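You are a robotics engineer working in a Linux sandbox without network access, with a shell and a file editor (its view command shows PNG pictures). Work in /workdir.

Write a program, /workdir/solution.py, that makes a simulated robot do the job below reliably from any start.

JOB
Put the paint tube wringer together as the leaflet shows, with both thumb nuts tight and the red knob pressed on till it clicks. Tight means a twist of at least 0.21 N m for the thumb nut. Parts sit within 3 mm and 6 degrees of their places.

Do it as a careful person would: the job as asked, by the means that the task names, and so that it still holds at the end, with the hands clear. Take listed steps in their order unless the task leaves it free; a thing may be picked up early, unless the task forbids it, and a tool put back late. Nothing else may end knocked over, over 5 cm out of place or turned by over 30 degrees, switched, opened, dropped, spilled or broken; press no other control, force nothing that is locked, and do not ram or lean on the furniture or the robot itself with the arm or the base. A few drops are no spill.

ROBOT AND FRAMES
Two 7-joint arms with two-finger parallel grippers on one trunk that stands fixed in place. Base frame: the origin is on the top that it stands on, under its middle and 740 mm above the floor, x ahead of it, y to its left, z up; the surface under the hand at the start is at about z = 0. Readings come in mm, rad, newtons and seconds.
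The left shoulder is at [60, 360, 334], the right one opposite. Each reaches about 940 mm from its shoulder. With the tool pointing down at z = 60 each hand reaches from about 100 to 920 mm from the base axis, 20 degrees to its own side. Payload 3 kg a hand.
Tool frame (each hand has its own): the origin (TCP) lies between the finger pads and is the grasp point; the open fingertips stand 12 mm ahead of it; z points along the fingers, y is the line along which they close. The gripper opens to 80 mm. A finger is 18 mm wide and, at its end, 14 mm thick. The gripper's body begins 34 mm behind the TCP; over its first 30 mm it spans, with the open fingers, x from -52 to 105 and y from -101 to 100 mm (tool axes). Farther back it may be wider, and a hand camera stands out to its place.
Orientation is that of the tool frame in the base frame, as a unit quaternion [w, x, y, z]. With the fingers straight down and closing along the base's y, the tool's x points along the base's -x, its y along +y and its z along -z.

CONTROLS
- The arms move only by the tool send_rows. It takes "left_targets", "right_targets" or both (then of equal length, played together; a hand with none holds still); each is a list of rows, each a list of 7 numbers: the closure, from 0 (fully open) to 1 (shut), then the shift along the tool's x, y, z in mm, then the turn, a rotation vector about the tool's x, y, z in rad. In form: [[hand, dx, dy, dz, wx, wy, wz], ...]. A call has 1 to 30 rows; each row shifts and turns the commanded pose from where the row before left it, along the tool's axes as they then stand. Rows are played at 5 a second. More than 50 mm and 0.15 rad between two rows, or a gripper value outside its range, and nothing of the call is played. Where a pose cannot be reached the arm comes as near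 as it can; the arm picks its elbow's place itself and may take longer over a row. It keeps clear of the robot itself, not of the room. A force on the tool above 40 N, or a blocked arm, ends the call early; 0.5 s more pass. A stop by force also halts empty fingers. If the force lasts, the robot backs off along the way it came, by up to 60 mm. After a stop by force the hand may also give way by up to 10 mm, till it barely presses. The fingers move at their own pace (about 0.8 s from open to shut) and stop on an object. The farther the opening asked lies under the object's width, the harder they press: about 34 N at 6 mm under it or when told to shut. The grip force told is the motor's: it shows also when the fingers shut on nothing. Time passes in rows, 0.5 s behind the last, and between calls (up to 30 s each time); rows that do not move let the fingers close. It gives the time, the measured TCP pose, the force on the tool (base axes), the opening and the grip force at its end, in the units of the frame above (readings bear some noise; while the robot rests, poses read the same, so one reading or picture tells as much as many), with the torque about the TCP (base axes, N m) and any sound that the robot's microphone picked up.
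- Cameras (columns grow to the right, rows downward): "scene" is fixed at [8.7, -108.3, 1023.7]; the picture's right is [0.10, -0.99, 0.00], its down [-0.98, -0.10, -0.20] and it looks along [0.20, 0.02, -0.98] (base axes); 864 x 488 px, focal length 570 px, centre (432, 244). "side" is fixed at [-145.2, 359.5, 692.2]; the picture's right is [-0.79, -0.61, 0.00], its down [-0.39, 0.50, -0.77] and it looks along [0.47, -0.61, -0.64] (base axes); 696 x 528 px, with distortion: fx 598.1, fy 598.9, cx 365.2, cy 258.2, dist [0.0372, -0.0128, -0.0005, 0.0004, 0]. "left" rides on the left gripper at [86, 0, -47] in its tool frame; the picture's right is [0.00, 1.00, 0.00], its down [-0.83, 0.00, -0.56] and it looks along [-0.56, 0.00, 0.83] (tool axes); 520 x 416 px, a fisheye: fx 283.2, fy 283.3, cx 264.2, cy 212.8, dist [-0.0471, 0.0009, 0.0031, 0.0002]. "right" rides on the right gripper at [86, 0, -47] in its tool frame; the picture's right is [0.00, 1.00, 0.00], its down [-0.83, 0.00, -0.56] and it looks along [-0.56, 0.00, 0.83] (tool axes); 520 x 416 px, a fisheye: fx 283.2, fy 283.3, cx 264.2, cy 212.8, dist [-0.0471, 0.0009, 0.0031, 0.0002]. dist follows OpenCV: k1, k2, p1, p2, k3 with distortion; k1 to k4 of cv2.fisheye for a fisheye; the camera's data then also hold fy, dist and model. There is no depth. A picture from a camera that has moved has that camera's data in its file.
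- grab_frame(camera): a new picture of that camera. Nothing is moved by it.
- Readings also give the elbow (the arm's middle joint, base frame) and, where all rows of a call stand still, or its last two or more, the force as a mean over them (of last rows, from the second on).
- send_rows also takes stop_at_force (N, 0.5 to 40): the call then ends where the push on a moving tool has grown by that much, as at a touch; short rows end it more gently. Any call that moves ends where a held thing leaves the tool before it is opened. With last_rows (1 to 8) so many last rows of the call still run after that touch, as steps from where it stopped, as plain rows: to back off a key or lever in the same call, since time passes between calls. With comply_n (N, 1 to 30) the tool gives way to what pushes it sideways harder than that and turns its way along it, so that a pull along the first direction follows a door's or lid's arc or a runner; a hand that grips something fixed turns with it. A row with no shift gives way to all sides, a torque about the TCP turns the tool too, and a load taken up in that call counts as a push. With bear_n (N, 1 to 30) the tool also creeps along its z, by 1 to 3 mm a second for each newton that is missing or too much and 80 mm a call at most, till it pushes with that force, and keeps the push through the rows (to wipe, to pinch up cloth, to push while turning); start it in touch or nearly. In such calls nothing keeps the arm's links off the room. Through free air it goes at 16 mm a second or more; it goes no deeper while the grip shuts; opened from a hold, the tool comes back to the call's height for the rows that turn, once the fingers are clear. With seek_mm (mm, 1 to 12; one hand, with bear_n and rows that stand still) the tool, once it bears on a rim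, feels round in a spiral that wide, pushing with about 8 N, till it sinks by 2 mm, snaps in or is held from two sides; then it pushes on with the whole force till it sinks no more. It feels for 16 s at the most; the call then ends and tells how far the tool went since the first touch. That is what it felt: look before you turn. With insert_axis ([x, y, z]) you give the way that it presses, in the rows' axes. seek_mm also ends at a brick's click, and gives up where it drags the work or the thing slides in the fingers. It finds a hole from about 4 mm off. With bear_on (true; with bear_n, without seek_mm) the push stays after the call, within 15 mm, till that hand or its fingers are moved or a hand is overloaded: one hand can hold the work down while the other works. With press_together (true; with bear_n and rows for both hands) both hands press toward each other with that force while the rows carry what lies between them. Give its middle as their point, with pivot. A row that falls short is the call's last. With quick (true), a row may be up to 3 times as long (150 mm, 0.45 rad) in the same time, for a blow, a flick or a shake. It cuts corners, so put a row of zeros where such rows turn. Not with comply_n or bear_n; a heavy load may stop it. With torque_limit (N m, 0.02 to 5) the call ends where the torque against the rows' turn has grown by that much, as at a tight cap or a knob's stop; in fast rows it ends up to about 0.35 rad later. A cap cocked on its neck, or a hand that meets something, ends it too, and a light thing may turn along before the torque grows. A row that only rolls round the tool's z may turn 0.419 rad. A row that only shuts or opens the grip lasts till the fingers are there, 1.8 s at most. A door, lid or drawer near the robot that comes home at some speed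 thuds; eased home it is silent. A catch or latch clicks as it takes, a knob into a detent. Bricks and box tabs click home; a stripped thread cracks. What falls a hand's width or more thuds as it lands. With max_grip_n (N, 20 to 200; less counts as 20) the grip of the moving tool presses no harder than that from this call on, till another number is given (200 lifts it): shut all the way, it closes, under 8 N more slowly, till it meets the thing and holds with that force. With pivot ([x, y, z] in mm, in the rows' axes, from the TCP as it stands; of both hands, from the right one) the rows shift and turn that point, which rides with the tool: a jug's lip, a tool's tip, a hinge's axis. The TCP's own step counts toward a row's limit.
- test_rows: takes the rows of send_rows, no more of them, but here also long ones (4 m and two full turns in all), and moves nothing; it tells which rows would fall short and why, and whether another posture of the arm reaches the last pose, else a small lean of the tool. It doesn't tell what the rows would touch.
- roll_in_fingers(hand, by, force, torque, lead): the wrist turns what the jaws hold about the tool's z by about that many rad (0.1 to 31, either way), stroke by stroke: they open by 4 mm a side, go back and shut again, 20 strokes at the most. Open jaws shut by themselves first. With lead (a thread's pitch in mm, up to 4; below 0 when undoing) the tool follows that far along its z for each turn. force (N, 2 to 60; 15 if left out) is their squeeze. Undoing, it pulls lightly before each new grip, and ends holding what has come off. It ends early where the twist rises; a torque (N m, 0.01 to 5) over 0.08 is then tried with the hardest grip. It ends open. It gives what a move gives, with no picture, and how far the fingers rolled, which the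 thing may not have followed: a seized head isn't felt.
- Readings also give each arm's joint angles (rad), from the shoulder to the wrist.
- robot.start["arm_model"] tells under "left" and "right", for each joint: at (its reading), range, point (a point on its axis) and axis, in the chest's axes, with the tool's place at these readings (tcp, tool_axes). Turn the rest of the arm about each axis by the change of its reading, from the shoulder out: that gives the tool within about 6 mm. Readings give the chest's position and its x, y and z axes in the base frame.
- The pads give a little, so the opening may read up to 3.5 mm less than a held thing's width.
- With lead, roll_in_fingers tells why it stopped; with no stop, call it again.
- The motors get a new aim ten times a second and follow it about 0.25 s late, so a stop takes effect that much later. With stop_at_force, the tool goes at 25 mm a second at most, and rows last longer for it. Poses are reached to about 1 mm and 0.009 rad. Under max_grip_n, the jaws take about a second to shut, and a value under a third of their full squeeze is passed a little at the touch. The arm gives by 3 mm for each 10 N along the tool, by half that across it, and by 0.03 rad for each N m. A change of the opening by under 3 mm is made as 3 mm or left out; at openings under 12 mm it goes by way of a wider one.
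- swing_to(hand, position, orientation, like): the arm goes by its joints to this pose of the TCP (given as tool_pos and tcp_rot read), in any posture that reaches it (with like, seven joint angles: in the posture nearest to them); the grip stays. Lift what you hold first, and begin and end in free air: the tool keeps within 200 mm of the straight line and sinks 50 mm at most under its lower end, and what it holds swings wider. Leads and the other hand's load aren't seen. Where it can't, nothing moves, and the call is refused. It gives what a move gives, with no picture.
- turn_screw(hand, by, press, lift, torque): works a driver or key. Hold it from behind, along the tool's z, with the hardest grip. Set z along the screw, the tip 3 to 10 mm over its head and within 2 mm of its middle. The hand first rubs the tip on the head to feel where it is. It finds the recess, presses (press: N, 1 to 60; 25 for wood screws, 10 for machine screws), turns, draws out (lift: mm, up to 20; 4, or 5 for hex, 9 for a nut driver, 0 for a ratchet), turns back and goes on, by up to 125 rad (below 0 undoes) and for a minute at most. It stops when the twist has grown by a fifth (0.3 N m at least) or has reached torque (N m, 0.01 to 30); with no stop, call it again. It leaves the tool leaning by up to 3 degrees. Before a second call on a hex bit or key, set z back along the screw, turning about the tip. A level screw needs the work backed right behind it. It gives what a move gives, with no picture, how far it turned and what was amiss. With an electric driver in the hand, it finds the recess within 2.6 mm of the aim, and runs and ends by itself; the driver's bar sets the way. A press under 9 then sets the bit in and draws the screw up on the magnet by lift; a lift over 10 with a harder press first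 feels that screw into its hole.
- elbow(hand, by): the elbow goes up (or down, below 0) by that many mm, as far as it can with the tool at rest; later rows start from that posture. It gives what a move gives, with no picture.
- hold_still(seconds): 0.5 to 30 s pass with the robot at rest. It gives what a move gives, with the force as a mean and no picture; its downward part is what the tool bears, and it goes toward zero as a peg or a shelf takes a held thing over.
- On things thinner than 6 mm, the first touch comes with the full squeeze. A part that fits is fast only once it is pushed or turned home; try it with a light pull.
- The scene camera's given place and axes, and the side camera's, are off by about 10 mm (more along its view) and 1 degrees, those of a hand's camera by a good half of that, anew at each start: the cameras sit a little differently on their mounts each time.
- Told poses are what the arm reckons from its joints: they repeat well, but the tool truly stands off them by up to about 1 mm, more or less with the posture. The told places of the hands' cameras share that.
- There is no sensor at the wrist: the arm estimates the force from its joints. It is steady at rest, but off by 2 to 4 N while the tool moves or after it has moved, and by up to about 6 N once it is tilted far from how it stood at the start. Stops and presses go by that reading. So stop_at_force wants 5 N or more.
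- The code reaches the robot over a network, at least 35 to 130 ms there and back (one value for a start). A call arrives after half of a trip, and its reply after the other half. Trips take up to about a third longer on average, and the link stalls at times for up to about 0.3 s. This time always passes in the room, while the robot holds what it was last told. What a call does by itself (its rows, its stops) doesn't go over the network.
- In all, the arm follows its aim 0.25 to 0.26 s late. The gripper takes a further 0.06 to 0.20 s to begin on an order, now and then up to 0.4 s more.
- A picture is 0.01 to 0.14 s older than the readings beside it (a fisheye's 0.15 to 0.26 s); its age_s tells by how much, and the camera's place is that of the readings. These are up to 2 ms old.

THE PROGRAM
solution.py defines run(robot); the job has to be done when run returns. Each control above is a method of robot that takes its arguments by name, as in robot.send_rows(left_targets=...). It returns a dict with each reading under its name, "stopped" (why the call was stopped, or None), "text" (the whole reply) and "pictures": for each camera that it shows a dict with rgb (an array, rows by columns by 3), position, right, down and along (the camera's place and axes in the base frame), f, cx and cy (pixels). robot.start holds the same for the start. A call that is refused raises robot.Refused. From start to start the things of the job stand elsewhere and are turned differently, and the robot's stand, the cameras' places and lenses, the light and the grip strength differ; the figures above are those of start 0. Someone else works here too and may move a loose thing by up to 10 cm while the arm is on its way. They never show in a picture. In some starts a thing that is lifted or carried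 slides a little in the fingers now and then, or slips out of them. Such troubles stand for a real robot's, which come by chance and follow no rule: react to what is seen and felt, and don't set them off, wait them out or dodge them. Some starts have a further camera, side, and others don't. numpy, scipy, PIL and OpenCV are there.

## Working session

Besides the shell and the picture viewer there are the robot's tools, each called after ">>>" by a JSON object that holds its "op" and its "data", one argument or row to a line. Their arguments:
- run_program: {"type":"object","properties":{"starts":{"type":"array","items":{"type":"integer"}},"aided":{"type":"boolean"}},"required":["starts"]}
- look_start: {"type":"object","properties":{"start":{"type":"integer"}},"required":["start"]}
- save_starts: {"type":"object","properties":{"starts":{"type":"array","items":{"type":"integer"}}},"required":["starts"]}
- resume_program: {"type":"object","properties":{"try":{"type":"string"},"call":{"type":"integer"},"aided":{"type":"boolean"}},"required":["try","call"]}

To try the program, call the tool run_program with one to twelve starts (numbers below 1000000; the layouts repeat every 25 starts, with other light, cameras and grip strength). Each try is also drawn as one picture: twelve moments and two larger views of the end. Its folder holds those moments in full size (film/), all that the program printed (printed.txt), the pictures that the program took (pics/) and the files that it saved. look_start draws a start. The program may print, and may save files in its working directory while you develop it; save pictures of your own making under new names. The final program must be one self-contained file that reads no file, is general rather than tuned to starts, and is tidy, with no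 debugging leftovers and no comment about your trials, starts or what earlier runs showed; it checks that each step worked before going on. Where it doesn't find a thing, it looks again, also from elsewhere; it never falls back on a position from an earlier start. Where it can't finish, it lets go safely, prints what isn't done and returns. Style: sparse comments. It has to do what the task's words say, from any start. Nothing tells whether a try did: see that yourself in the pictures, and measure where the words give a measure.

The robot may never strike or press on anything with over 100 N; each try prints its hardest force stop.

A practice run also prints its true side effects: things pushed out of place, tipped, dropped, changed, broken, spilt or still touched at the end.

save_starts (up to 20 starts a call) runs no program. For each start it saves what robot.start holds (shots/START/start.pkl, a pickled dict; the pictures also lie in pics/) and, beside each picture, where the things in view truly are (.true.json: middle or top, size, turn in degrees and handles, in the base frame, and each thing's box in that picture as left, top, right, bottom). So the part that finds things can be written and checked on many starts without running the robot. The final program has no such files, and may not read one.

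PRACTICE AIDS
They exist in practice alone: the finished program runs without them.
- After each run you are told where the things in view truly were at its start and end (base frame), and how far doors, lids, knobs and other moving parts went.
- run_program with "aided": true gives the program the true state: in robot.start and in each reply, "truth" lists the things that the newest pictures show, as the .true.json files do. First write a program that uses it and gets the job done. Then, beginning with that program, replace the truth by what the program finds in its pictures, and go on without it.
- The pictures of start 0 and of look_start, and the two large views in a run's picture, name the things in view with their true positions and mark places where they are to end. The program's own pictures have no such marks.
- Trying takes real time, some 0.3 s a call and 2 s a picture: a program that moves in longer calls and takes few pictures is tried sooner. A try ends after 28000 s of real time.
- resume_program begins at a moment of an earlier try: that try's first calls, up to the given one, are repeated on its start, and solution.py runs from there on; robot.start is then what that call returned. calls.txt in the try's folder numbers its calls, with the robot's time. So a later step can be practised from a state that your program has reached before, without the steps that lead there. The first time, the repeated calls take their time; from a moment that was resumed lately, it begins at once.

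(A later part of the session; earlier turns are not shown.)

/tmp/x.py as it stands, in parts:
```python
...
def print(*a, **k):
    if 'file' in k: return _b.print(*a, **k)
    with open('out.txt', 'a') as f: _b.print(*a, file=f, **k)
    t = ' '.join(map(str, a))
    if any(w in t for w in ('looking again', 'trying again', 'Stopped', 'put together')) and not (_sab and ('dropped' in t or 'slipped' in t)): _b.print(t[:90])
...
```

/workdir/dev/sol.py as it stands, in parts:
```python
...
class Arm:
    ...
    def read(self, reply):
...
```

>>> {"op": "run_program", "data": {
  "starts": [71,221,5001,5003,5005,5007,5009,5011,5013,5015,5017,5019],
  "aided": true
}}

```text
start 71: the program ran to its end; ended at 1440 s after 598 calls; force stops 1, the hardest at 40 N; side effects: none; picture: runs/059_start71/film.png
truly, at the start (base frame, mm): long axle roller middle [213.0, -277.0, 24.0], turned -21.0 degrees; short axle roller middle [164.0, -248.0, 24.0], turned -21.0 degrees; brass pressure block middle [141.0, -155.0, 9.0], turned 84.0 degrees; brass pressure block middle [355.0, -338.0, 9.0], turned 43.0 degrees; bridge plate middle [241.0, -649.0, 4.0], turned -110.0 degrees; tube guide middle [341.0, -578.0, 8.0], turned 168.0 degrees; thumb nut middle [39.0, -603.0, 8.0], turned 166.0 degrees; thumb nut middle [331.0, -384.0, 8.0], turned -4.0 degrees; red hand knob middle [306.0, -228.0, 29.0], turned 86.0 degrees; wringer leaflet middle [495.0, -486.0, 133.0], turned -89.0 degrees; wheel chock middle [307.0, -215.0, 12.0], turned -94.0 degrees
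truly, at the end (base frame, mm): long axle roller middle [260.0, -409.0, 44.0], turned 180.0 degrees; short axle roller middle [260.0, -400.0, 67.0], turned 0.0 degrees; brass pressure block middle [260.0, -355.0, 81.0], turned 90.0 degrees; brass pressure block middle [260.0, -445.0, 81.0], turned 89.0 degrees; bridge plate middle [261.0, -400.0, 95.0], turned -90.0 degrees; tube guide middle [217.0, -400.0, 58.0], turned -90.0 degrees; thumb nut middle [243.0, -445.0, 106.0], turned -156.0 degrees; thumb nut middle [277.0, -355.0, 106.0], turned -81.0 degrees; red hand knob middle [260.0, -466.0, 44.0], turned 180.0 degrees; wringer leaflet middle [495.0, -486.0, 133.0], turned -89.0 degrees; mold board middle [260.0, 530.0, 45.0], turned -90.0 degrees
the short roller does not go in; trying again
the right arm found no way; trying again
The wringer is put together.

start 221: the program ran to its end; ended at 1380 s after 561 calls; force stops 3, the hardest at 44 N; side effects: none; picture: runs/059_start221/film.png
truly, at the start (base frame, mm): long axle roller middle [213.0, -277.0, 24.0], turned -21.0 degrees; short axle roller middle [164.0, -248.0, 24.0], turned -21.0 degrees; brass pressure block middle [141.0, -155.0, 9.0], turned 84.0 degrees; brass pressure block middle [355.0, -338.0, 9.0], turned 43.0 degrees; bridge plate middle [241.0, -649.0, 4.0], turned -110.0 degrees; tube guide middle [341.0, -578.0, 8.0], turned 168.0 degrees; thumb nut middle [39.0, -603.0, 8.0], turned 166.0 degrees; thumb nut middle [331.0, -384.0, 8.0], turned -4.0 degrees; red hand knob middle [306.0, -228.0, 29.0], turned 86.0 degrees; wringer leaflet middle [495.0, -486.0, 133.0], turned -89.0 degrees; wheel chock middle [307.0, -215.0, 12.0], turned -94.0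 degrees
truly, at the end (base frame, mm): long axle roller middle [260.0, -409.0, 44.0], turned -180.0 degrees; short axle roller middle [260.0, -400.0, 68.0], turned 0.0 degrees; brass pressure block middle [260.0, -355.0, 81.0], turned -90.0 degrees; brass pressure block middle [260.0, -445.0, 81.0], turned 90.0 degrees; bridge plate middle [260.0, -401.0, 95.0], turned 90.0 degrees; tube guide middle [217.0, -400.0, 58.0], turned -91.0 degrees; thumb nut middle [243.0, -445.0, 106.0], turned -139.0 degrees; thumb nut middle [277.0, -355.0, 106.0], turned -65.0 degrees; red hand knob middle [260.0, -467.0, 44.0], turned -180.0 degrees; wringer leaflet middle [495.0, -486.0, 133.0], turned -89.0 degrees; mold board middle [260.0, 530.0, 45.0], turned -90.0 degrees
the right arm found no way; trying again
The wringer is put together.

start 5001: the program ran to its end; ended at 1558 s after 648 calls; force stops 0; side effects: none; picture: runs/059_start5001/film.png
truly, at the start (base frame, mm): long axle roller middle [238.0, -165.0, 24.0], turned -22.0 degrees; short axle roller middle [189.0, -136.0, 24.0], turned -22.0 degrees; brass pressure block middle [93.0, -689.0, 9.0], turned -177.0 degrees; brass pressure block middle [215.0, -384.0, 9.0], turned -29.0 degrees; bridge plate middle [329.0, -513.0, 4.0], turned -106.0 degrees; tube guide middle [496.0, -603.0, 8.0], turned 21.0 degrees; thumb nut middle [94.0, -582.0, 8.0], turned 6.0 degrees; thumb nut middle [368.0, -733.0, 8.0], turned -132.0 degrees; red hand knob middle [375.0, -161.0, 29.0], turned 127.0 degrees; wringer leaflet middle [584.0, -271.0, 133.0], turned -91.0 degrees; wheel chock middle [367.0, -151.0, 12.0], turned -53.0 degrees; roller cradle middle [216.0, -147.0, 14.0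], turned -112.0 degrees
truly, at the end (base frame, mm): long axle roller middle [310.0, -359.0, 44.0], turned 1.0 degrees; short axle roller middle [310.0, -349.0, 68.0], turned -180.0 degrees; brass pressure block middle [310.0, -305.0, 81.0], turned 90.0 degrees; brass pressure block middle [310.0, -395.0, 81.0], turned 90.0 degrees; bridge plate middle [310.0, -350.0, 95.0], turned -90.0 degrees; tube guide middle [267.0, -350.0, 58.0], turned 90.0 degrees; thumb nut middle [327.0, -305.0, 106.0], turned 32.0 degrees; thumb nut middle [293.0, -395.0, 106.0], turned 83.0 degrees; red hand knob middle [311.0, -416.0, 44.0], turned 178.0 degrees
the right arm was stopped: stopped (right hand): the held thing left the tool; the command
the thumb nut slipped out of the fingers; looking again
the thumb nut is not between the fingers; looking again
the thumb nut may not lie as it was put down; looking again
The wringer is put together.

start 5003: the program ran to its end; ended at 1102 s after 501 calls; force stops 0; side effects: none; picture: runs/059_start5003/film.png
truly, at the start (base frame, mm): long axle roller middle [265.0, -81.0, 24.0], turned 13.0 degrees; short axle roller middle [208.0, -84.0, 24.0], turned 13.0 degrees; brass pressure block middle [126.0, -226.0, 9.0], turned 28.0 degrees; brass pressure block middle [191.0, -490.0, 9.0], turned -132.0 degrees; bridge plate middle [334.0, -407.0, 4.0], turned -100.0 degrees; tube guide middle [398.0, -283.0, 8.0], turned 71.0 degrees; thumb nut middle [454.0, -533.0, 8.0], turned -48.0 degrees; thumb nut middle [362.0, -671.0, 8.0], turned -37.0 degrees; red hand knob middle [374.0, -51.0, 29.0], turned 96.0 degrees; wringer leaflet middle [572.0, -220.0, 133.0], turned -82.0 degrees; wheel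 chock middle [373.0, -38.0, 12.0], turned -84.0 degrees; roller cradle middle [236.0, -78.0, 14.0], turned -77.0 degrees
truly, at the end (base frame, mm): long axle roller middle [310.0, -259.0, 44.0], turned 0.0 degrees; short axle roller middle [310.0, -250.0, 67.0], turned 0.0 degrees; brass pressure block middle [310.0, -295.0, 81.0], turned 90.0 degrees; brass pressure block middle [310.0, -205.0, 81.0], turned 90.0 degrees; bridge plate middle [311.0, -249.0, 95.0], turned -90.0 degrees; tube guide middle [267.0, -250.0, 58.0], turned -90.0 degrees; thumb nut middle [327.0, -205.0, 106.0], turned -99.0 degrees; thumb nut middle [293.0, -295.0, 106.0], turned 75.0 degrees; red hand knob middle [310.0, -316.0, 44.0], turned 179.0 degrees; pink mold half middle [306.0, 508.0, 13.0], turned -87.0 degrees; mold board middle [310.0, 680.0, 45.0], turned -90.0 degrees; blue mold half middle [216.0, 508.0, 10.0], turned -87.0 degrees; pressure plate middle [399.0, 455.0, 5.0], turned -92.0 degrees; wooden wedge middle [255.0, 428.0, 8.0], turned -87.0 degrees
the long roller does not go in; trying again
The wringer is put together.

start 5005: the program ran to its end; ended at 1113 s after 498 calls; force stops 0; side effects: none; picture: runs/059_start5005/film.png
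truly, at the start (base frame, mm): long axle roller middle [167.0, -148.0, 24.0], turned 1.0 degrees; short axle roller middle [111.0, -139.0, 24.0], turned 1.0 degrees; brass pressure block middle [289.0, -156.0, 9.0], turned 51.0 degrees; brass pressure block middle [305.0, -661.0, 9.0], turned 64.0 degrees; bridge plate middle [249.0, -398.0, 4.0], turned -66.0 degrees; tube guide middle [213.0, -538.0, 8.0], turned 113.0 degrees; thumb nut middle [358.0, -339.0, 8.0], turned 123.0 degrees; thumb nut middle [330.0, -539.0, 8.0], turned 169.0 degrees; red hand knob middle [341.0, -25.0, 29.0], turned 63.0 degrees; wheel chock middle [346.0, -13.0, 12.0], turned -117.0 degrees; wringer leaflet middle [557.0, -312.0, 133.0], turned -94.0 degrees
truly, at the end (base frame, mm): long axle roller middle [310.0, -259.0, 44.0], turned 0.0 degrees; short axle roller middle [310.0, -250.0, 68.0], turned 0.0 degrees; brass pressure block middle [310.0, -295.0, 81.0], turned 90.0 degrees; brass pressure block middle [310.0, -205.0, 81.0], turned 90.0 degrees; bridge plate middle [309.0, -249.0, 95.0], turned -90.0 degrees; tube guide middle [267.0, -250.0, 58.0], turned -90.0 degrees; thumb nut middle [293.0, -295.0, 106.0], turned -20.0 degrees; thumb nut middle [327.0, -205.0, 106.0], turned -152.0 degrees; red hand knob middle [310.0, -316.0, 44.0], turned 179.0 degrees; pink mold half middle [306.0, 508.0, 13.0], turned -87.0 degrees; mold board middle [310.0, 680.0, 45.0], turned -90.0 degrees; blue mold half middle [216.0, 508.0, 10.0], turned -87.0 degrees; pressure plate middle [399.0, 455.0, 5.0], turned -92.0 degrees; wooden wedge middle [255.0, 428.0, 8.0], turned -87.0 degrees
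the long roller does not go in; trying again
The wringer is put together.

start 5007: the program ran to its end; ended at 1292 s after 640 calls; force stops 0; side effects: none; picture: runs/059_start5007/film.png
truly, at the start (base frame, mm): long axle roller middle [180.0, 63.0, 24.0], turned 29.0 degrees; short axle roller middle [127.0, 44.0, 24.0], turned 29.0 degrees; brass pressure block middle [354.0, -60.0, 9.0], turned 73.0 degrees; brass pressure block middle [221.0, -207.0, 9.0], turned 10.0 degrees; bridge plate middle [342.0, -291.0, 4.0], turned -105.0 degrees; tube guide middle [215.0, -265.0, 8.0], turned 9.0 degrees; thumb nut middle [42.0, -243.0, 8.0], turned -106.0 degrees; thumb nut middle [291.0, -545.0, 8.0], turned -30.0 degrees; red hand knob middle [281.0, -29.0, 29.0], turned 99.0 degrees; wringer leaflet middle [541.0, -69.0, 133.0], turned -98.0 degrees
truly, at the end (base frame, mm): long axle roller middle [310.0, -159.0, 44.0], turned 0.0 degrees; short axle roller middle [310.0, -150.0, 67.0], turned 180.0 degrees; brass pressure block middle [310.0, -105.0, 81.0], turned 90.0 degrees; brass pressure block middle [310.0, -195.0, 81.0], turned -90.0 degrees; bridge plate middle [310.0, -150.0, 95.0], turned -89.0 degrees; tube guide middle [267.0, -150.0, 58.0], turned 90.0 degrees; thumb nut middle [293.0, -195.0, 106.0], turned -110.0 degrees; thumb nut middle [327.0, -105.0, 106.0], turned -67.0 degrees; red hand knob middle [310.0, -216.0, 44.0], turned 0.0 degrees; pink mold half middle [306.0, 608.0, 13.0], turned -87.0 degrees; wooden wedge middle [255.0, 528.0, 8.0], turned -87.0 degrees; blue mold half middle [216.0, 608.0, 10.0], turned -87.0 degrees; pressure plate middle [399.0, 555.0, 5.0], turned -92.0 degrees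; wooden wedge middle [255.0, 484.0, 8.0], turned -94.0 degrees
The wringer is put together.

start 5009: the program ran to its end; ended at 1305 s after 533 calls; force stops 0; side effects: none; picture: runs/059_start5009/film.png
truly, at the start (base frame, mm): long axle roller middle [196.0, -128.0, 24.0], turned 22.0 degrees; short axle roller middle [141.0, -141.0, 24.0], turned 22.0 degrees; brass pressure block middle [174.0, -261.0, 9.0], turned -116.0 degrees; brass pressure block middle [387.0, -635.0, 9.0], turned 130.0 degrees; bridge plate middle [335.0, -523.0, 4.0], turned -115.0 degrees; tube guide middle [301.0, -713.0, 8.0], turned 63.0 degrees; thumb nut middle [254.0, -520.0, 8.0], turned -11.0 degrees; thumb nut middle [213.0, -395.0, 8.0], turned 62.0 degrees; red hand knob middle [406.0, -157.0, 29.0], turned 76.0 degrees; wheel chock middle [409.0, -145.0, 12.0], turned -104.0 degrees; wringer leaflet middle [574.0, -347.0, 133.0], turned -87.0 degrees
truly, at the end (base frame, mm): long axle roller middle [310.0, -359.0, 44.0], turned 0.0 degrees; short axle roller middle [310.0, -350.0, 67.0], turned -180.0 degrees; brass pressure block middle [310.0, -395.0, 81.0], turned 90.0 degrees; brass pressure block middle [310.0, -305.0, 81.0], turned -90.0 degrees; bridge plate middle [311.0, -350.0, 95.0], turned 90.0 degrees; tube guide middle [267.0, -350.0, 58.0], turned -90.0 degrees; thumb nut middle [293.0, -395.0, 106.0], turned -5.0 degrees; thumb nut middle [327.0, -305.0, 106.0], turned 111.0 degrees; red hand knob middle [310.0, -416.0, 44.0], turned 180.0 degrees; mold board middle [310.0, 580.0, 45.0], turned -90.0 degrees; pink mold half middle [306.0, 408.0, 13.0], turned -87.0 degrees
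the tube guide is not between the fingers; looking again
The wringer is put together.

start 5011: the program ran to its end; ended at 1063 s after 494 calls; force stops 0; side effects: none; picture: runs/059_start5011/film.png
truly, at the start (base frame, mm): long axle roller middle [223.0, -188.0, 24.0], turned 10.0 degrees; short axle roller middle [166.0, -188.0, 24.0], turned 10.0 degrees; brass pressure block middle [378.0, -438.0, 9.0], turned -65.0 degrees; brass pressure block middle [211.0, -495.0, 9.0], turned -59.0 degrees; bridge plate middle [305.0, -631.0, 4.0], turned -116.0 degrees; tube guide middle [183.0, -394.0, 8.0], turned 99.0 degrees; thumb nut middle [147.0, -616.0, 8.0], turned -133.0 degrees; thumb nut middle [147.0, -779.0, 8.0], turned 88.0 degrees; red hand knob middle [382.0, -251.0, 29.0], turned 75.0 degrees; wringer leaflet middle [577.0, -311.0, 133.0], turned -77.0 degrees; wheel chock middle [385.0, -239.0, 12.0], turned -105.0 degrees
truly, at the end (base frame, mm): long axle roller middle [310.0, -409.0, 44.0], turned 1.0 degrees; short axle roller middle [310.0, -400.0, 67.0], turned 0.0 degrees; brass pressure block middle [311.0, -355.0, 81.0], turned -90.0 degrees; brass pressure block middle [310.0, -445.0, 81.0], turned 90.0 degrees; bridge plate middle [311.0, -399.0, 95.0], turned -90.0 degrees; tube guide middle [267.0, -400.0, 58.0], turned -90.0 degrees; thumb nut middle [293.0, -445.0, 106.0], turned -92.0 degrees; thumb nut middle [327.0, -355.0, 106.0], turned -66.0 degrees; red hand knob middle [311.0, -466.0, 44.0], turned 179.0 degrees; mold board middle [310.0, 530.0, 45.0], turned -90.0 degrees
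something lies under the tube guide; looking again
The wringer is put together.

start 5013: the program ran to its end; ended at 1515 s after 764 calls; force stops 0; side effects: none; picture: runs/059_start5013/film.png
truly, at the start (base frame, mm): long axle roller middle [149.0, -119.0, 24.0], turned -12.0 degrees; short axle roller middle [96.0, -99.0, 24.0], turned -12.0 degrees; brass pressure block middle [226.0, -270.0, 9.0], turned -90.0 degrees; brass pressure block middle [186.0, -213.0, 9.0], turned 155.0 degrees; bridge plate middle [250.0, -427.0, 4.0], turned -91.0 degrees; tube guide middle [238.0, -588.0, 8.0], turned 63.0 degrees; thumb nut middle [307.0, -144.0, 8.0], turned 60.0 degrees; thumb nut middle [171.0, -268.0, 8.0], turned -46.0 degrees; red hand knob middle [370.0, -17.0, 29.0], turned 101.0 degrees; wringer leaflet middle [541.0, -160.0, 133.0], turned -84.0 degrees; wheel chock middle [367.0, -4.0, 12.0], turned -79.0 degrees
truly, at the end (base frame, mm): long axle roller middle [310.0, -259.0, 44.0], turned 0.0 degrees; short axle roller middle [310.0, -250.0, 67.0], turned 0.0 degrees; brass pressure block middle [310.0, -205.0, 81.0], turned -90.0 degrees; brass pressure block middle [310.0, -295.0, 81.0], turned -90.0 degrees; bridge plate middle [310.0, -250.0, 95.0], turned -90.0 degrees; tube guide middle [267.0, -250.0, 58.0], turned 90.0 degrees; thumb nut middle [327.0, -205.0, 106.0], turned -21.0 degrees; thumb nut middle [293.0, -295.0, 106.0], turned 174.0 degrees; red hand knob middle [310.0, -316.0, 44.0], turned 180.0 degrees; pink mold half middle [306.0, 508.0, 13.0], turned -87.0 degrees; mold board middle [310.0, 680.0, 45.0], turned -90.0 degrees; blue mold half middle [216.0, 508.0, 10.0], turned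 -87.0 degrees; pressure plate middle [399.0, 455.0, 5.0], turned -92.0 degrees; wooden wedge middle [255.0, 428.0, 8.0], turned -87.0 degrees
the thumb nut is not between the fingers; looking again
the thumb nut is not between the fingers; looking again
the thumb nut is not between the fingers; looking again
the thumb nut is not between the fingers; looking again
the red knob may not lie as it was put down; looking again
The wringer is put together.

start 5015: the program ran to its end; ended at 1100 s after 492 calls; force stops 0; side effects: none; picture: runs/059_start5015/film.png
truly, at the start (base frame, mm): long axle roller middle [203.0, -142.0, 24.0], turned -16.0 degrees; short axle roller middle [152.0, -117.0, 24.0], turned -16.0 degrees; brass pressure block middle [285.0, -173.0, 9.0], turned -144.0 degrees; brass pressure block middle [333.0, -247.0, 9.0], turned 77.0 degrees; bridge plate middle [223.0, -537.0, 4.0], turned -87.0 degrees; tube guide middle [308.0, -507.0, 8.0], turned -63.0 degrees; thumb nut middle [408.0, -472.0, 8.0], turned -20.0 degrees; thumb nut middle [253.0, -765.0, 8.0], turned -23.0 degrees; red hand knob middle [426.0, -199.0, 29.0], turned 80.0 degrees; wringer leaflet middle [582.0, -260.0, 133.0], turned -90.0 degrees; wheel chock middle [428.0, -186.0, 12.0], turned -100.0 degrees
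truly, at the end (base frame, mm): long axle roller middle [310.0, -359.0, 44.0], turned -1.0 degrees; short axle roller middle [310.0, -350.0, 68.0], turned 180.0 degrees; brass pressure block middle [310.0, -305.0, 81.0], turned 90.0 degrees; brass pressure block middle [310.0, -395.0, 81.0], turned 90.0 degrees; bridge plate middle [311.0, -350.0, 95.0], turned -90.0 degrees; tube guide middle [267.0, -349.0, 58.0], turned -90.0 degrees; thumb nut middle [293.0, -395.0, 106.0], turned 122.0 degrees; thumb nut middle [327.0, -305.0, 106.0], turned 130.0 degrees; red hand knob middle [310.0, -416.0, 44.0], turned 179.0 degrees; mold board middle [310.0, 580.0, 45.0], turned -90.0 degrees; pink mold half middle [306.0, 408.0, 13.0], turned -87.0 degrees
The wringer is put together.

start 5017: the program ran to its end; ended at 1205 s after 589 calls; force stops 0; side effects: none; picture: runs/059_start5017/film.png
truly, at the start (base frame, mm): long axle roller middle [206.0, -178.0, 24.0], turned -29.0 degrees; short axle roller middle [161.0, -143.0, 24.0], turned -29.0 degrees; brass pressure block middle [266.0, -592.0, 9.0], turned -161.0 degrees; brass pressure block middle [228.0, -268.0, 9.0], turned 7.0 degrees; bridge plate middle [386.0, -579.0, 4.0], turned -95.0 degrees; tube guide middle [396.0, -432.0, 8.0], turned -122.0 degrees; thumb nut middle [169.0, -596.0, 8.0], turned 57.0 degrees; thumb nut middle [171.0, -464.0, 8.0], turned -62.0 degrees; red hand knob middle [399.0, -220.0, 29.0], turned 128.0 degrees; wringer leaflet middle [581.0, -421.0, 133.0], turned -81.0 degrees; wheel chock middle [391.0, -210.0, 12.0], turned -52.0 degrees
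truly, at the end (base frame, mm): long axle roller middle [311.0, -359.0, 44.0], turned 0.0 degrees; short axle roller middle [310.0, -349.0, 67.0], turned -180.0 degrees; brass pressure block middle [310.0, -305.0, 81.0], turned 90.0 degrees; brass pressure block middle [310.0, -395.0, 81.0], turned -90.0 degrees; bridge plate middle [311.0, -350.0, 95.0], turned 90.0 degrees; tube guide middle [268.0, -350.0, 58.0], turned -90.0 degrees; thumb nut middle [327.0, -305.0, 106.0], turned 83.0 degrees; thumb nut middle [293.0, -395.0, 106.0], turned -112.0 degrees; red hand knob middle [311.0, -416.0, 44.0], turned -180.0 degrees; mold board middle [310.0, 580.0, 45.0], turned -90.0 degrees; pink mold half middle [306.0, 408.0, 13.0], turned -87.0 degrees
The wringer is put together.

start 5019: the program ran to its end; ended at 1025 s after 453 calls; force stops 0; side effects: none; picture: runs/059_start5019/film.png
truly, at the start (base frame, mm): long axle roller middle [238.0, -126.0, 24.0], turned 11.0 degrees; short axle roller middle [181.0, -128.0, 24.0], turned 11.0 degrees; brass pressure block middle [129.0, -228.0, 9.0], turned 160.0 degrees; brass pressure block middle [305.0, -443.0, 9.0], turned -149.0 degrees; bridge plate middle [192.0, -578.0, 4.0], turned -78.0 degrees; tube guide middle [488.0, -591.0, 8.0], turned 15.0 degrees; thumb nut middle [61.0, -721.0, 8.0], turned -77.0 degrees; thumb nut middle [334.0, -587.0, 8.0], turned -77.0 degrees; red hand knob middle [330.0, -188.0, 29.0], turned 108.0 degrees; wringer leaflet middle [555.0, -300.0, 133.0], turned -76.0 degrees; wheel chock middle [326.0, -176.0, 12.0], turned -72.0 degrees
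truly, at the end (base frame, mm): long axle roller middle [310.0, -359.0, 44.0], turned 0.0 degrees; short axle roller middle [310.0, -350.0, 67.0], turned 0.0 degrees; brass pressure block middle [310.0, -395.0, 81.0], turned -90.0 degrees; brass pressure block middle [310.0, -305.0, 81.0], turned -90.0 degrees; bridge plate middle [311.0, -350.0, 95.0], turned 90.0 degrees; tube guide middle [267.0, -350.0, 58.0], turned -90.0 degrees; thumb nut middle [293.0, -395.0, 106.0], turned 112.0 degrees; thumb nut middle [327.0, -305.0, 106.0], turned 39.0 degrees; red hand knob middle [310.0, -416.0, 44.0], turned 179.0 degrees; mold board middle [310.0, 580.0, 45.0], turned -90.0 degrees; pink mold half middle [306.0, 408.0, 13.0], turned -87.0 degrees
The wringer is put together.
```

```bash
cd /workdir; for s in 71 221; do echo == $s; grep -n -B1 "passed its limit" runs/059_start$s/log.txt | sed -E 's/right_(moment|elbow|finger_force)[^|]*\|//g' | cut -c1-520; done; grep -n "step [56]" -A22 runs/059_start221/out.txt | cut -c1-220 | head -60
```

```text
== 71
834-417 roll_in_fingers {'hand': 'right', 'by': 31, 'lead': 1.0, 'torque': 0.25} 
835:    clock: 780.2 | right_tool_pos: [276.9, -357.7, 117.8] | right_tcp_rot: [0.003, 0.708, -0.706, 0.009] | right_wrist_force: [-24.5, 2.1, -1.5] |  right_gripper_width: 27.3 |  right_joint angles: [-1.634, -0.518, 1.379, 2.897, -2.122, -0.59, 0.36] |  stops so far: 15, the hardest at 40 N | stopped: the force on the tool passed its limit at 40 N (the readings are from after the stop); the commanded pose is now the measured one | fingers rolled: 3.037 | strokes: 2
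== 221
173-87 send_rows , 1.2985411061481047e-18, -3.150309601552836e-17], [1.0, -0.15859790175176158, 0.009447587855959227, 8.398497332775877, 1.2025486076294107e-18, 1.2985411061481047e-18, -3.150309601552836e-17], [1.0, 0.0, 0.0, 0.0, 0.0, 0.0, 0.0]], 'stop_at_force': 6} 
174:    clock: 151.0 | right_tool_pos: [400.3, -146.1, 15.5] | right_tcp_rot: [0.005, 0.866, -0.5, 0.008] | right_wrist_force: [-0.6, 3.4, 1.3] |  right_gripper_width: 27.6 |  right_joint angles: [0.007, 0.44, 0.38, 2.588, -0.915, 0.225, -0.84] |  right joints allow a turn about the tool's z of: [4.363, -2.967] | stops so far: 1, the hardest at 40 N | stopped in row 7 (right hand): the force on the tool passed its limit at 40 N (the readings are from after the stop); the commanded pose is now the measured one
--
765-383 roll_in_fingers {'hand': 'right', 'by': 31, 'lead': 1.0, 'torque': 0.25} 
766:    clock: 646.7 | right_tool_pos: [277.6, -357.1, 116.2] | right_tcp_rot: [0.001, 0.798, -0.602, 0.003] | right_wrist_force: [3.7, 3.8, 0.6] |  right_gripper_width: 27.4 |  right_joint angles: [-1.66, -0.492, 1.4, 2.89, -2.136, -0.579, 0.091] |  stops so far: 2, the hardest at 41 N | stopped: the force on the tool passed its limit at 41 N (the readings are from after the stop); the commanded pose is now the measured one | fingers rolled: 2.374 | strokes: 2
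--
777-389 roll_in_fingers {'hand': 'right', 'by': 31, 'lead': 1.0, 'torque': 0.25} 
778:    clock: 757.7 | right_tool_pos: [293.0, -358.8, 121.7] | right_tcp_rot: [-0.005, 0.993, -0.119, 0.024] | right_wrist_force: [4.5, 0.5, 2.4] |  right_gripper_width: 21.2 |  right_joint angles: [-1.658, -0.501, 1.374, 2.882, -2.082, -0.593, -1.025] |  stops so far: 3, the hardest at 44 N | stopped: the force on the tool passed its limit at 44 N (the readings are from after the stop); the commanded pose is now the measured one | fingers rolled: 3.403 | strokes: 4
67:[step 5 call 345 cpu 92] thumb nut right direct 7.8 at 528.7
68-#47   above: 0.74 [-0.63 -0.41 -0.03 -0.    0.   -0.  ]
69-#48   down: 0.69 [ 0.39  0.34 -0.09  0.    0.   -0.  ]
70-#49   in hand: 0.91/0.90 [-0.7  0.2 -0.2] [-0.1 -0.4  0. ]  frame: 0.67 [-0.9 -0.2 -0.1]
71-#50   in hand: 0.91/0.91 [-1.1  0.2  0.1] [-0.3 -0.5 -0. ]  frame: 0.72 [-0.5  0.1  0.3]
72-  touch: [-0.7 -0.1  6.1] [-0.7  1.   2.8]
73-  roll: {'by': 31, 'lead': 1.0, 'torque': 0.25} [ 278.  -354.3  118.8] [-2.171 -0.569  1.557] 18.85 None
74-  roll: {'by': 31, 'lead': 1.0, 'torque': 0.25} [ 277.6 -357.1  116.2] [-2.136 -0.579  0.091] 2.374 the force on the tool passed its limit at 41 N (the readings are from after the stop); the commanded pose is now the 
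75-  roll: {'by': 31, 'lead': 1.0, 'torque': 0.25} [ 274.9 -355.5  117.3] [-2.169 -0.562 -0.648] 16.406 None
76-  roll: {'by': 31, 'lead': 1.0, 'torque': 0.25} [ 293.  -358.8  121.7] [-2.082 -0.593 -1.025] 3.403 the force on the tool passed its limit at 44 N (the readings are from after the stop); the commanded pose is now the 
77-  roll: {'by': 31, 'lead': 1.0, 'torque': 0.25} [ 278.  -353.7  116.3] [-2.471 -0.449 -1.517] 0.192 the twist at the wrist rose to the torque asked for
78-  roll: {'by': 1.2, 'force': 60, 'torque': 0.42} [ 276.8 -354.8  114.6] [-2.73  -0.387 -1.726] 0.471 the twist at the wrist rose to the torque asked for
79:[step 6 call 397 cpu 95] thumb nut right direct 9.5 at 810.7
80-#51   above: 0.83 [-0.69 -1.   -0.03 -0.    0.    0.  ]
81-#52   down: 0.59 [ 0.13  0.5  -0.36 -0.    0.01 -0.  ]
82-#53   in hand: 0.80/0.80 [-0.2 -0.  -0.1] [-0.   0.3 -0. ]  frame: 0.70 [-0.4  1.   0.8]
83-#54   in hand: 0.79/0.81 [-0.3  0.  -0. ] [-0.1  0.3  0. ]  frame: 0.67 [-0.3  0.9  0.8]
84-  touch: [ 0.7  0.  10.1] [-1.5  1.1  3.7]
85-  seek: [ 0.8 -1.3  5.2] stops so far: 3, the hardest at 44 N | stopped in row 10 (right hand): it sank and bears again, or is held from two sides; the commanded pose is now the measured one
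86-  roll: {'by': 31, 'lead': 1.0, 'torque': 0.25} [ 243.2 -444.3  116. ] [-2.498 -0.438 -2.3  ] 8.378 None
87-  roll: {'by': 31, 'lead': 1.0, 'torque': 0.25} [ 243.1 -444.6  115.8] [-2.538 -0.424 -2.571] 8.203 None
88-  roll: {'by': 31, 'lead': 1.0, 'torque': 0.25} [ 243.  -444.9  115.4] [-2.519 -0.426 -2.583] 8.378 None
89-  roll: {'by': 31, 'lead': 1.0, 'torque': 0.25} [ 244.3 -444.3  114.4] [-2.519 -0.419 -2.566] 8.378 None
90-  roll: {'by': 31, 'lead': 1.0, 'torque': 0.25} [ 243.3 -445.9  115.3] [-2.634 -0.405 -2.772] 4.782 the twist at the wrist rose to the torque asked for
91-  roll: {'by': 1.2, 'force': 60, 'torque': 0.42} [ 243.3 -444.5  114.7] [-2.576 -0.407 -2.681] 0.035 the twist at the wrist rose to the torque asked for
92-[step 7 call 445 cpu 98] tube guide right direct 15.7 at 1209.5
93-#55   above: 0.91 [-0.24 -0.51 -0.02  0.    0.   -0.  ]
94-#56   down: 0.87 [-0.27  0.13 -0.09  0.01  0.   -0.01]
95-  [no way] True   [no way] True   [no way] True   [no way] True   [no way] True   [no way] True the right arm found no way; trying again
96-#57   in hand: 0.92/0.92 [ 0.2 -0.3 -0. ] [0.3 0.2 0.2]  [no way] True   [no way] True   [no way] True R #58   in hand: 0.95/0.94 [ 0.2 -0.1  0.2] [0.  0.3 0.3]  frame: 0.00 [ 0. -0.  0.]
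97-#59   frame: 0.91 [0.1 1.4 3. ]
98-  in: False [0.7 0.1 0.4] [-2.7  3.1  1.4]
99-#60   seated: 0.00 0 [0. 0. 0.] 0.0
100-#61 #62 #63   seated: 0.92 3 [-0.1  0.6  0.7] 1.9
101-[step 8 call 510 cpu 138] red knob right direct 6.3 at 1314.1
```

```bash
cd /workdir; sed -n 1,24p runs/059_start221/out.txt | cut -c1-200 | tail -12; grep -n -A1 -E "^(85|86|87|88|89) " runs/059_start221/log.txt | sed -E 's/right_(moment|elbow|finger_force|tcp_rot)[^|]*\|//g' | grep clock | cut -c1-330;  grep -A1 -E "^(37[6-9]|38[0-2]) " runs/059_start221/log.txt | grep -o -E "right_joint angles[^|]*|^[0-9]+ [a-z_]+" | tr '\n' ' '; echo; grep -c "thumb nut left" runs/0[3-5]*/out.txt | grep -v ":0"; grep -h "put down \[" runs/0[45]*/out.txt | grep -o "put down \[[^]]*\]" | awk '{print $NF}' | tr -d ']' | sort -n | tr '\n' ' '
```

```text
[step 0 call 53 cpu 51] hemmed brass block 15.3 []
hemmed thumb nut 19.2 12.5
thumb nut right shift 12.5 at 121.8
#10   above: 0.61 [ 0.78 -0.42 -0.    0.    0.   -0.  ]
#11   down: 0.25 [-0.25  0.07  0.6  -0.   -0.   -0.  ]
#12   in hand: 0.75/0.75  in hand: 0.75/0.76 [-0.2  0.5  0.6] [-0.1  0.7 -0. ]  put down [-0.  -0.1 -0.4] [ 400. -146.    0.]
#13   lies: 0.80 [-0.5   0.14 -0.02 -0.    0.   -0.  ]
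long roller right direct 11.3 at 177.8
#14   above: 0.84 [-0.08  1.08 -0.12 -0.    0.    0.  ]
#15   down: 0.73 [-0.11  0.49  0.63  0.    0.    0.  ]
#16   in hand: 0.89/0.89 [ 0.4  0.6 -0.3] [ 0.  -0.1  0.3]  frame: 0.67 [0.3 0.4 0.7]
#17   in hand: 0.88/0.89 [ 0.7  0.6 -0.5] [ 0.  -0.   0.3]  frame: 0.65 [0.2 0.1 0.7]
170-    clock: 147.8 | right_tool_pos: [399.2, -145.8, 60.0] |  right_wrist_force: [-0.4, 2.1, 1.1] | right_mean force: [-0.39, 2.08, 1.06] |  right_gripper_width: 27.6 |  right_joint angles: [-0.148, 0.288, 0.585, 2.66, -0.691, 0.302, -1.011] | right_elbow: [221.0, -337.9, 617.1]
174-    clock: 151.0 | right_tool_pos: [400.3, -146.1, 15.5] |  right_wrist_force: [-0.6, 3.4, 1.3] |  right_gripper_width: 27.6 |  right_joint angles: [0.007, 0.44, 0.38, 2.588, -0.915, 0.225, -0.84] |  right joints allow a turn about the tool's z of: [4.363, -2.967] | stops so far: 1, the hardest at 40 N | stopped in row 7 (ri
176-    clock: 152.5 | right_tool_pos: [400.2, -146.1, 15.4] |  right_wrist_force: [-1.3, 3.1, 1.0] | right_mean force: [-1.1, 3.17, 1.28] |  right_gripper_width: 36.6 |  right_joint angles: [0.007, 0.44, 0.38, 2.588, -0.913, 0.225, -0.84] |  right joints allow a turn about the tool's z of: [4.363, -2.967] | stops so far: 1, the
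178-    clock: 153.5 | right_tool_pos: [400.2, -146.1, 15.4] |  right_wrist_force: [-1.2, 3.1, 0.9] | right_mean force: [-1.26, 3.09, 1.0] |  right_gripper_width: 36.6 |  right_joint angles: [0.007, 0.44, 0.38, 2.588, -0.913, 0.225, -0.84] |  right joints allow a turn about the tool's z of: [4.363, -2.967] | stops so far: 1, the
376 send_rows right_joint angles: [-1.464, -0.229, 1.316, 2.791, -2.628, -0.463, -0.887]  377 send_rows right_joint angles: [-1.449, -0.22, 1.293, 2.793, -2.63, -0.456, -0.897]  378 send_rows right_joint angles: [-1.438, -0.222, 1.283, 2.796, -2.628, -0.454, -0.899]  379 send_rows right_joint angles: [-1.585, -0.23, 1.412, 2.805, -2.562, -0.433, -0.974]  380 roll_in_fingers right_joint angles: [-1.628, -0.469, 1.377, 2.883, -2.171, -0.569, 1.557]  381 send_rows right_joint angles: [-1.628, -0.469, 1.377, 2.883, -2.171, -0.569, 1.557]  382 send_rows right_joint angles: [-1.623, -0.223, 1.447, 2.806, -2.559, -0.422, 0.775]  
runs/030_start7/out.txt:1
runs/032_start5/out.txt:1
runs/035_start3/out.txt:3
runs/035_start5/out.txt:14
runs/035_start8/out.txt:2
runs/041_start32/out.txt:1
runs/042_start42/out.txt:1
runs/059_start5007/out.txt:1
-1.2 -1.1 -0.9 -0.7 -0.7 -0.6 -0.5 -0.5 -0.5 -0.4 -0.4 -0.3 -0.3 -0.3 -0.3 -0.3 -0.3 -0.2 -0.2 -0.2 -0.2 -0.2 -0.2 -0.1 -0.1 -0.1 -0.1            0.1 0.1 0.1 0.1 0.1 0.1 0.1 0.2 0.2 0.2 0.2 0.2 0.2 0.2 0.2 0.2 0.2 0.2 0.3 0.3 0.3 0.3 0.3 0.3 0.3 0.3 0.4 0.4 0.4 0.4 0.4 0.4 0.4 0.4 0.5 0.5 0.5 0.5 0.5 0.5 0.5 0.6 0.6 0.6 0.6 0.6 0.6 0.6 0.6 0.7 0.7 0.7 0.7 0.7 0.8 0.8 0.8 0.8 0.9 0.9 1.1 1.1 1.3 1.3 1.3 1.4 1.7 1.8 1.8 3.5 9.6 17.7 30.7 
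```

```bash
cd /workdir; sed -n 96,240p src/h_plan.py | sed -n '19,28p;62,145p'
```

```text
        q, costs = space.ways(move.path)
        if move.near is not None:
            costs = costs + 0.4 * np.linalg.norm(q - move.near, axis=1)
        if len(q):
            move.cost, move.postures = move.cost + costs.min(), q[np.argsort(costs)]
            found = cheapest(found + [move])
        else:
            refused.append(goal)
    return found

    return found


def set_downs(kind, rest, holds, tilts):
    """Tool poses that leave the part on the table, that many degrees about the grip short of its rest."""
    tools = rest @ holds @ spin(EY, tilts)
    lowest = ((tools @ inverse(holds))[:, 2] @ np.c_[kind.shape.corners, np.ones(len(kind.shape.corners))].T).min(1)
    return pose(np.outer(0.5 - lowest, EZ)) @ tools


def put_moves(room, arm, part, rest, hold, width, near):
    tilts = np.array([0, 4, -4, 8, -8, 12, -12, 16, -16])
    downs = set_downs(part.kind, rest, np.array([hold] * len(tilts)), tilts)
    k = np.argmax(table_gap(downs, width + 10) > 1)
    moves = [Move(cost, [shift(z=height) @ spot @ spin(EZ, yaw) @ downs[k] for height in (45, 0)], near,
                  place=spot @ spin(EZ, yaw) @ rest)
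             for cost, spot in room.free_spots(part) for yaw in range(0, 360, 30)]
    return feasible(room.space(arm, width + 10, part), moves, 12)


def pinch_picks(room, arm, part, rest, pinch, opening, random, count=5000):
    """Draws random holds on a pair of faces, and betters the most promising ones step by step."""
    kind, space = part.kind, room.space(arm, opening, part)
    turning = kind.stage(part.place) > kind.stage(rest)
    drawn = random.integers(len(kind.pick_turns), size=count)
    extras, twists = (np.array(column)[drawn] for column in zip(*kind.pick_turns))
    tilts = random.choice([0, 0, 4, -4, 8, -8, 12, -12], count) * turning
    slants = random.choice([0, 0, 0.5, 1], count) * (part.middle[2] < 20)
    places, extras = part.place @ twists, extras + np.abs(tilts) / 4 + 2 * slants

    def rate(holds, k):
        holds, costs, skews = pinch.rate(holds, kind.shape.middle)
        tools, skews = places[k] @ holds, np.degrees(rotate(places[k, :3, :3], skews))
        lifts = LIFT * (EZ - slants[k, None] * (EZ + tools[:, :3, 2]))
        costs += (extras[k] + 8 * (1 + tools[:, 2, 2])
                  + (1 + 2 * turning) * (np.abs(skews[:, 2]) / 8 + (skews[:, :2] ** 2).sum(1) / 30))
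        gaps = np.minimum(table_gap(tools, opening), table_gap(set_downs(kind, rest, holds, tilts[k]), opening))
        hopeful = (gaps > -8) & (costs < 45)
        gaps[hopeful] = np.min([gaps[hopeful], 4 * box_gaps(holds[hopeful], space.hand, kind.boxes) - 3] + [
            space.hand_gap(pose(part_way * lifts[hopeful]) @ tools[hopeful]) for part_way in (0, 0.3, 0.8)], 0)
        marks = costs + squeeze(gaps) + 5 * (gaps < 1.5) + 100 * ~hopeful
        return holds, lifts, np.where(gaps > 1, costs, np.inf), marks

    holds, _, _, marks = rate(pinch.holds(random, count), np.arange(count))
    k = np.argsort(marks + random.uniform(0, 30, count))[:120]
    holds = holds[k]
    for size in 0.8 ** np.arange(10):
        steps = random.normal(size=(4, len(k), 6)) * size * [3, 0, 3, 0.06, 0.15, 0.2]
        steps *= random.random(steps.shape) < 0.6
        steps[0] = 0
        tried = rate(np.concatenate([holds @ nudge(step) for step in steps]), np.tile(k, 4))
        best = tried[3].reshape(4, -1).argmin(0) * len(k) + np.arange(len(k))
        holds, lifts, costs, _ = (column[best] for column in tried)
    moves = [pick_move(cost, place, hold, None, lift, arm=arm, part=part, width=pinch.width, opening=opening, rest=rest)
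             for cost, place, hold, lift in zip(costs, places[k], holds, lifts) if cost < 45]
    return feasible(space, moves, 2)


def shift_picks(room, arm, part, rest, random):
    """Ways to take the part so that it can be put down elsewhere, in the given rest."""
    found = []
    for (play, penalty), pinch in product(((6, 0), (2.5, 3), (10, 3)), part.kind.pinches):
        if all(move.cost > 7 + penalty + pinch.cost for move in found):
            for move in pinch_picks(room, arm, part, rest, pinch, pinch.width + 2 * play, random):
                move.cost += penalty
                found.append(move)
    return cheapest(found)


def drag_moves(room, arm, part):
    """Ways to draw a part out into the open with the shut fingertips on its top."""
    kind, things, moves = part.kind, room.obstacles(part).without_near(part.middle * [1, 1, 0] - 10 * EZ, 1), []
    top = np.r_[part.middle[:2], carry(part.place, kind.shape.corners)[:, 2].max()]
    for way in turn(EZ, np.radians(np.arange(0, 360, 20))) @ EX:
        gaps = box_gaps(pose(np.outer(np.linspace(0, DRAG, 6), way)) @ part.place, kind.boxes, things)
        headroom = min(things.distances(top + DRAG * way + 50 * EZ).min(), 120)
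        if gaps.min() > min(gaps[0], 0) - 1:
            for yaw, lean in product(range(0, 360, 30), (0, 15, -15, 30, -30)):
                tool = grip(top - 4 * way, yaw, lean, 12)
                moves.append(Move((FAR - gaps[1:].mean()) / 3 + (120 - headroom) / 5 + abs(lean) / 15,
                                  [shift(z=35) @ tool, tool, pose(DRAG * way) @ tool], arm.q, arm=arm, part=part))
    return feasible(room.space(arm, 0, part), moves, 3)
```

```bash
cd /workdir; grep -h "thumb nut left direct" runs/0[3-5]*/out.txt | cut -c1-100; python3 - <<'EOF'
import glob,re
for f in sorted(glob.glob('/workdir/runs/05[29]_*/out.txt')):
    t=open(f).read()
    for st in re.split(r'\[step ',t):
        if st[:1] in '56' and 'roll:' in st:
            rs=re.findall(r"roll: \{'by': ([\d.]+).*?\} \[([^\]]*)\] \[([^\]]*)\] (\S+) (.*)",st)
            print(f.split('/')[-2][4:],st[0],'left' if 'left direct' in st else 'right',np if 0 else '', ' '.join(f"q6={r[2].split()[1][:5]}:{float(r[3]):.0f}{'' if r[4]=='None' else 'T' if 'asked' in r[4] else '!'+r[4][4:12]}" for r in rs))
EOF
grep -n "not between" -B3 runs/059_start5013/out.txt | cut -c1-160 | grep -v "^--" | head -24
```

```text
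[step 6 call 325 cpu 71] #48 thumb nut left direct 10.8 at 645.5
  [no way] True #102 thumb nut left direct 9.4 at 1196.8
  [no way] True #103 thumb nut left direct 9.4 at 1215.6
#110 #111 #112   [no way] True #113 thumb nut left direct 6.6 at 1304.4
#99 thumb nut left direct 9.5 at 1184.8
#100 thumb nut left direct 9.6 at 1203.5
#107 #108 #109 #110 thumb nut left direct 6.5 at 1286.5
#116 #117 #118 #119 thumb nut left direct 6.5 at 1366.3
#125 #126 #127 #128 thumb nut left direct 6.6 at 1440.7
#134 #135 #136 #137 thumb nut left direct 6.6 at 1512.9
#153 #154 #155 #156 thumb nut left direct 6.4 at 1658.1
#166 thumb nut left direct 5.9 at 1736.2
#172 #173 #174 #175 thumb nut left direct 7.1 at 1818.6
#181 #182 #183 #184 thumb nut left direct 6.5 at 1895.1
#194 thumb nut left direct 6.0 at 1973.7
#209 #210 #211 #212 thumb nut left direct 7.1 at 2122.0
#221 thumb nut left direct 6.0 at 2193.6
#256 #257 #258 #259 thumb nut left direct 7.0 at 2489.3
#101 thumb nut left direct 9.2 at 1008.8
#116 #117 #118 #119 thumb nut left direct 6.6 at 1374.2
thumb nut left direct 8.9 at 899.2
start2020 5 right  q6=0.353:21 q6=0.374:17T q6=0.361:0T
start2020 6 right  q6=-0.56:18 q6=-0.57:17 q6=-0.54:4T q6=-0.48:1 q6=-0.57:1T
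start53 5 right  q6=0.96:20 q6=0.955:17 q6=0.527:2T q6=0.574:0T
start53 6 right  q6=-0.57:20 q6=-0.56:17 q6=-0.44:7T q6=-0.41:0T
start70 5 right  q6=0.478:18 q6=0.374:17 q6=0.346:3T q6=0.344:0T
start70 6 right  q6=-0.42:14 q6=-0.41:17 q6=-0.53:8T q6=-0.48:0T
start221 5 right  q6=-0.56:19 q6=-0.57:2!force on q6=-0.56:16 q6=-0.59:3!force on q6=-0.44:0T q6=-0.38:0T
start221 6 right  q6=-0.43:8 q6=-0.42:8 q6=-0.42:8 q6=-0.41:8 q6=-0.40:5T q6=-0.40:0T
start5001 5 right  q6=-0.57:8 q6=-0.57:9 q6=-0.57:11 q6=-0.57:10 q6=-0.50:0T q6=-0.56:1 q6=-0.48:0T
start5001 6 right  q6=-0.57:18 q6=-0.56:17 q6=-0.46:3T q6=-0.57:1 q6=-0.50:0T
start5003 5 right  q6=0.991:20 q6=0.956:17 q6=0.508:2T q6=0.73:1 q6=0.84:1 q6=0.871:0T
start5003 6 right  q6=-0.57:19 q6=-0.57:17 q6=-0.40:2T q6=-0.41:1 q6=-0.41:0T
start5005 5 right  q6=1.005:20 q6=0.941:17 q6=0.59:1T q6=0.63:0T
start5005 6 right  q6=-0.43:12 q6=-0.41:17 q6=-0.46:10T q6=-0.44:0T
start5007 5 right  q6=0.363:17 q6=0.342:17 q6=0.361:4T q6=0.361:0T
start5007 6 right  q6=-0.56:19 q6=-0.57:17 q6=-0.45:2T q6=-0.44:0T
start5009 5 right  q6=-0.56:10 q6=-0.57:11 q6=-0.57:8 q6=-0.57:8 q6=-0.50:3T q6=-0.50:0T
start5009 6 right  q6=-0.56:15 q6=-0.57:17 q6=-0.45:7T q6=-0.48:0T
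start5011 5 right  q6=-0.47:19 q6=-0.46:17 q6=-0.58:2T q6=-0.56:0T
start5011 6 right  q6=-0.57:18 q6=-0.56:17 q6=-0.44:3T q6=-0.45:0T
start5013 5 right  q6=0.977:20 q6=0.974:17 q6=0.527:2T q6=0.562:0T
start5013 6 right  q6=-0.57:18 q6=-0.57:17 q6=-0.41:3T q6=-0.42:0T
start5015 5 right  q6=-0.56:8 q6=-0.56:16 q6=-0.45:14T q6=-0.57:1 q6=-0.58:1T
start5015 6 right  q6=-0.57:21 q6=-0.56:17 q6=-0.49:0T q6=-0.53:0T
start5017 5 right  q6=-0.46:21 q6=-0.44:14 q6=-0.48:4T q6=-0.49:0T
start5017 6 right  q6=-0.56:18 q6=-0.56:17 q6=-0.45:3T q6=-0.56:1 q6=-0.57:0T
start5019 5 right  q6=-0.56:21 q6=-0.56:8 q6=-0.48:9T q6=-0.49:0T
start5019 6 right  q6=-0.57:11 q6=-0.57:17 q6=-0.42:11T q6=-0.43:0T
start71 5 right  q6=-0.57:18 q6=-0.57:17 q6=-0.59:3!force on q6=-0.45:0T q6=-0.55:1 q6=-0.42:0T
start71 6 right  q6=-0.41:8 q6=-0.43:9 q6=-0.43:8 q6=-0.43:8 q6=-0.40:5T q6=-0.41:1 q6=-0.40:0T
82-[step 6 call 419 cpu 106] thumb nut right shift 14.7 at 793.5
83-#55   above: 0.85 [-1.25 -0.02 -0.01  0.    0.   -0.  ]
84-#56   down: 0.40 [ 0.61  0.    0.06  0.    0.   -0.  ]
85:the thumb nut is not between the fingers; looking again
88-thumb nut right shift 14.1 at 838.0
89-#60   above: 0.82 [-1.33 -0.26  0.02 -0.    0.   -0.  ]
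90-#61   down: 0.42 [ 0.89  1.3   1.31 -0.   -0.    0.  ]
91:the thumb nut is not between the fingers; looking again
92-[recover call 465] #62 #63 #64 thumb nut right shift 14.0 at 888.4
93-#65   above: 0.84 [ 1.07  0.25  0.08 -0.    0.    0.  ]
94-#66   down: 0.35 [-0.7   0.37  1.04 -0.   -0.    0.  ]
95:the thumb nut is not between the fingers; looking again
96-[recover call 495] #67 #68 #69 thumb nut right shift 13.6 at 936.8
97-#70   above: 0.86 [-1.66 -0.29  0.    0.    0.   -0.  ]
98-#71   down: 0.34 [ 1.12 -0.5   1.37  0.   -0.   -0.  ]
99:the thumb nut is not between the fingers; looking again
```

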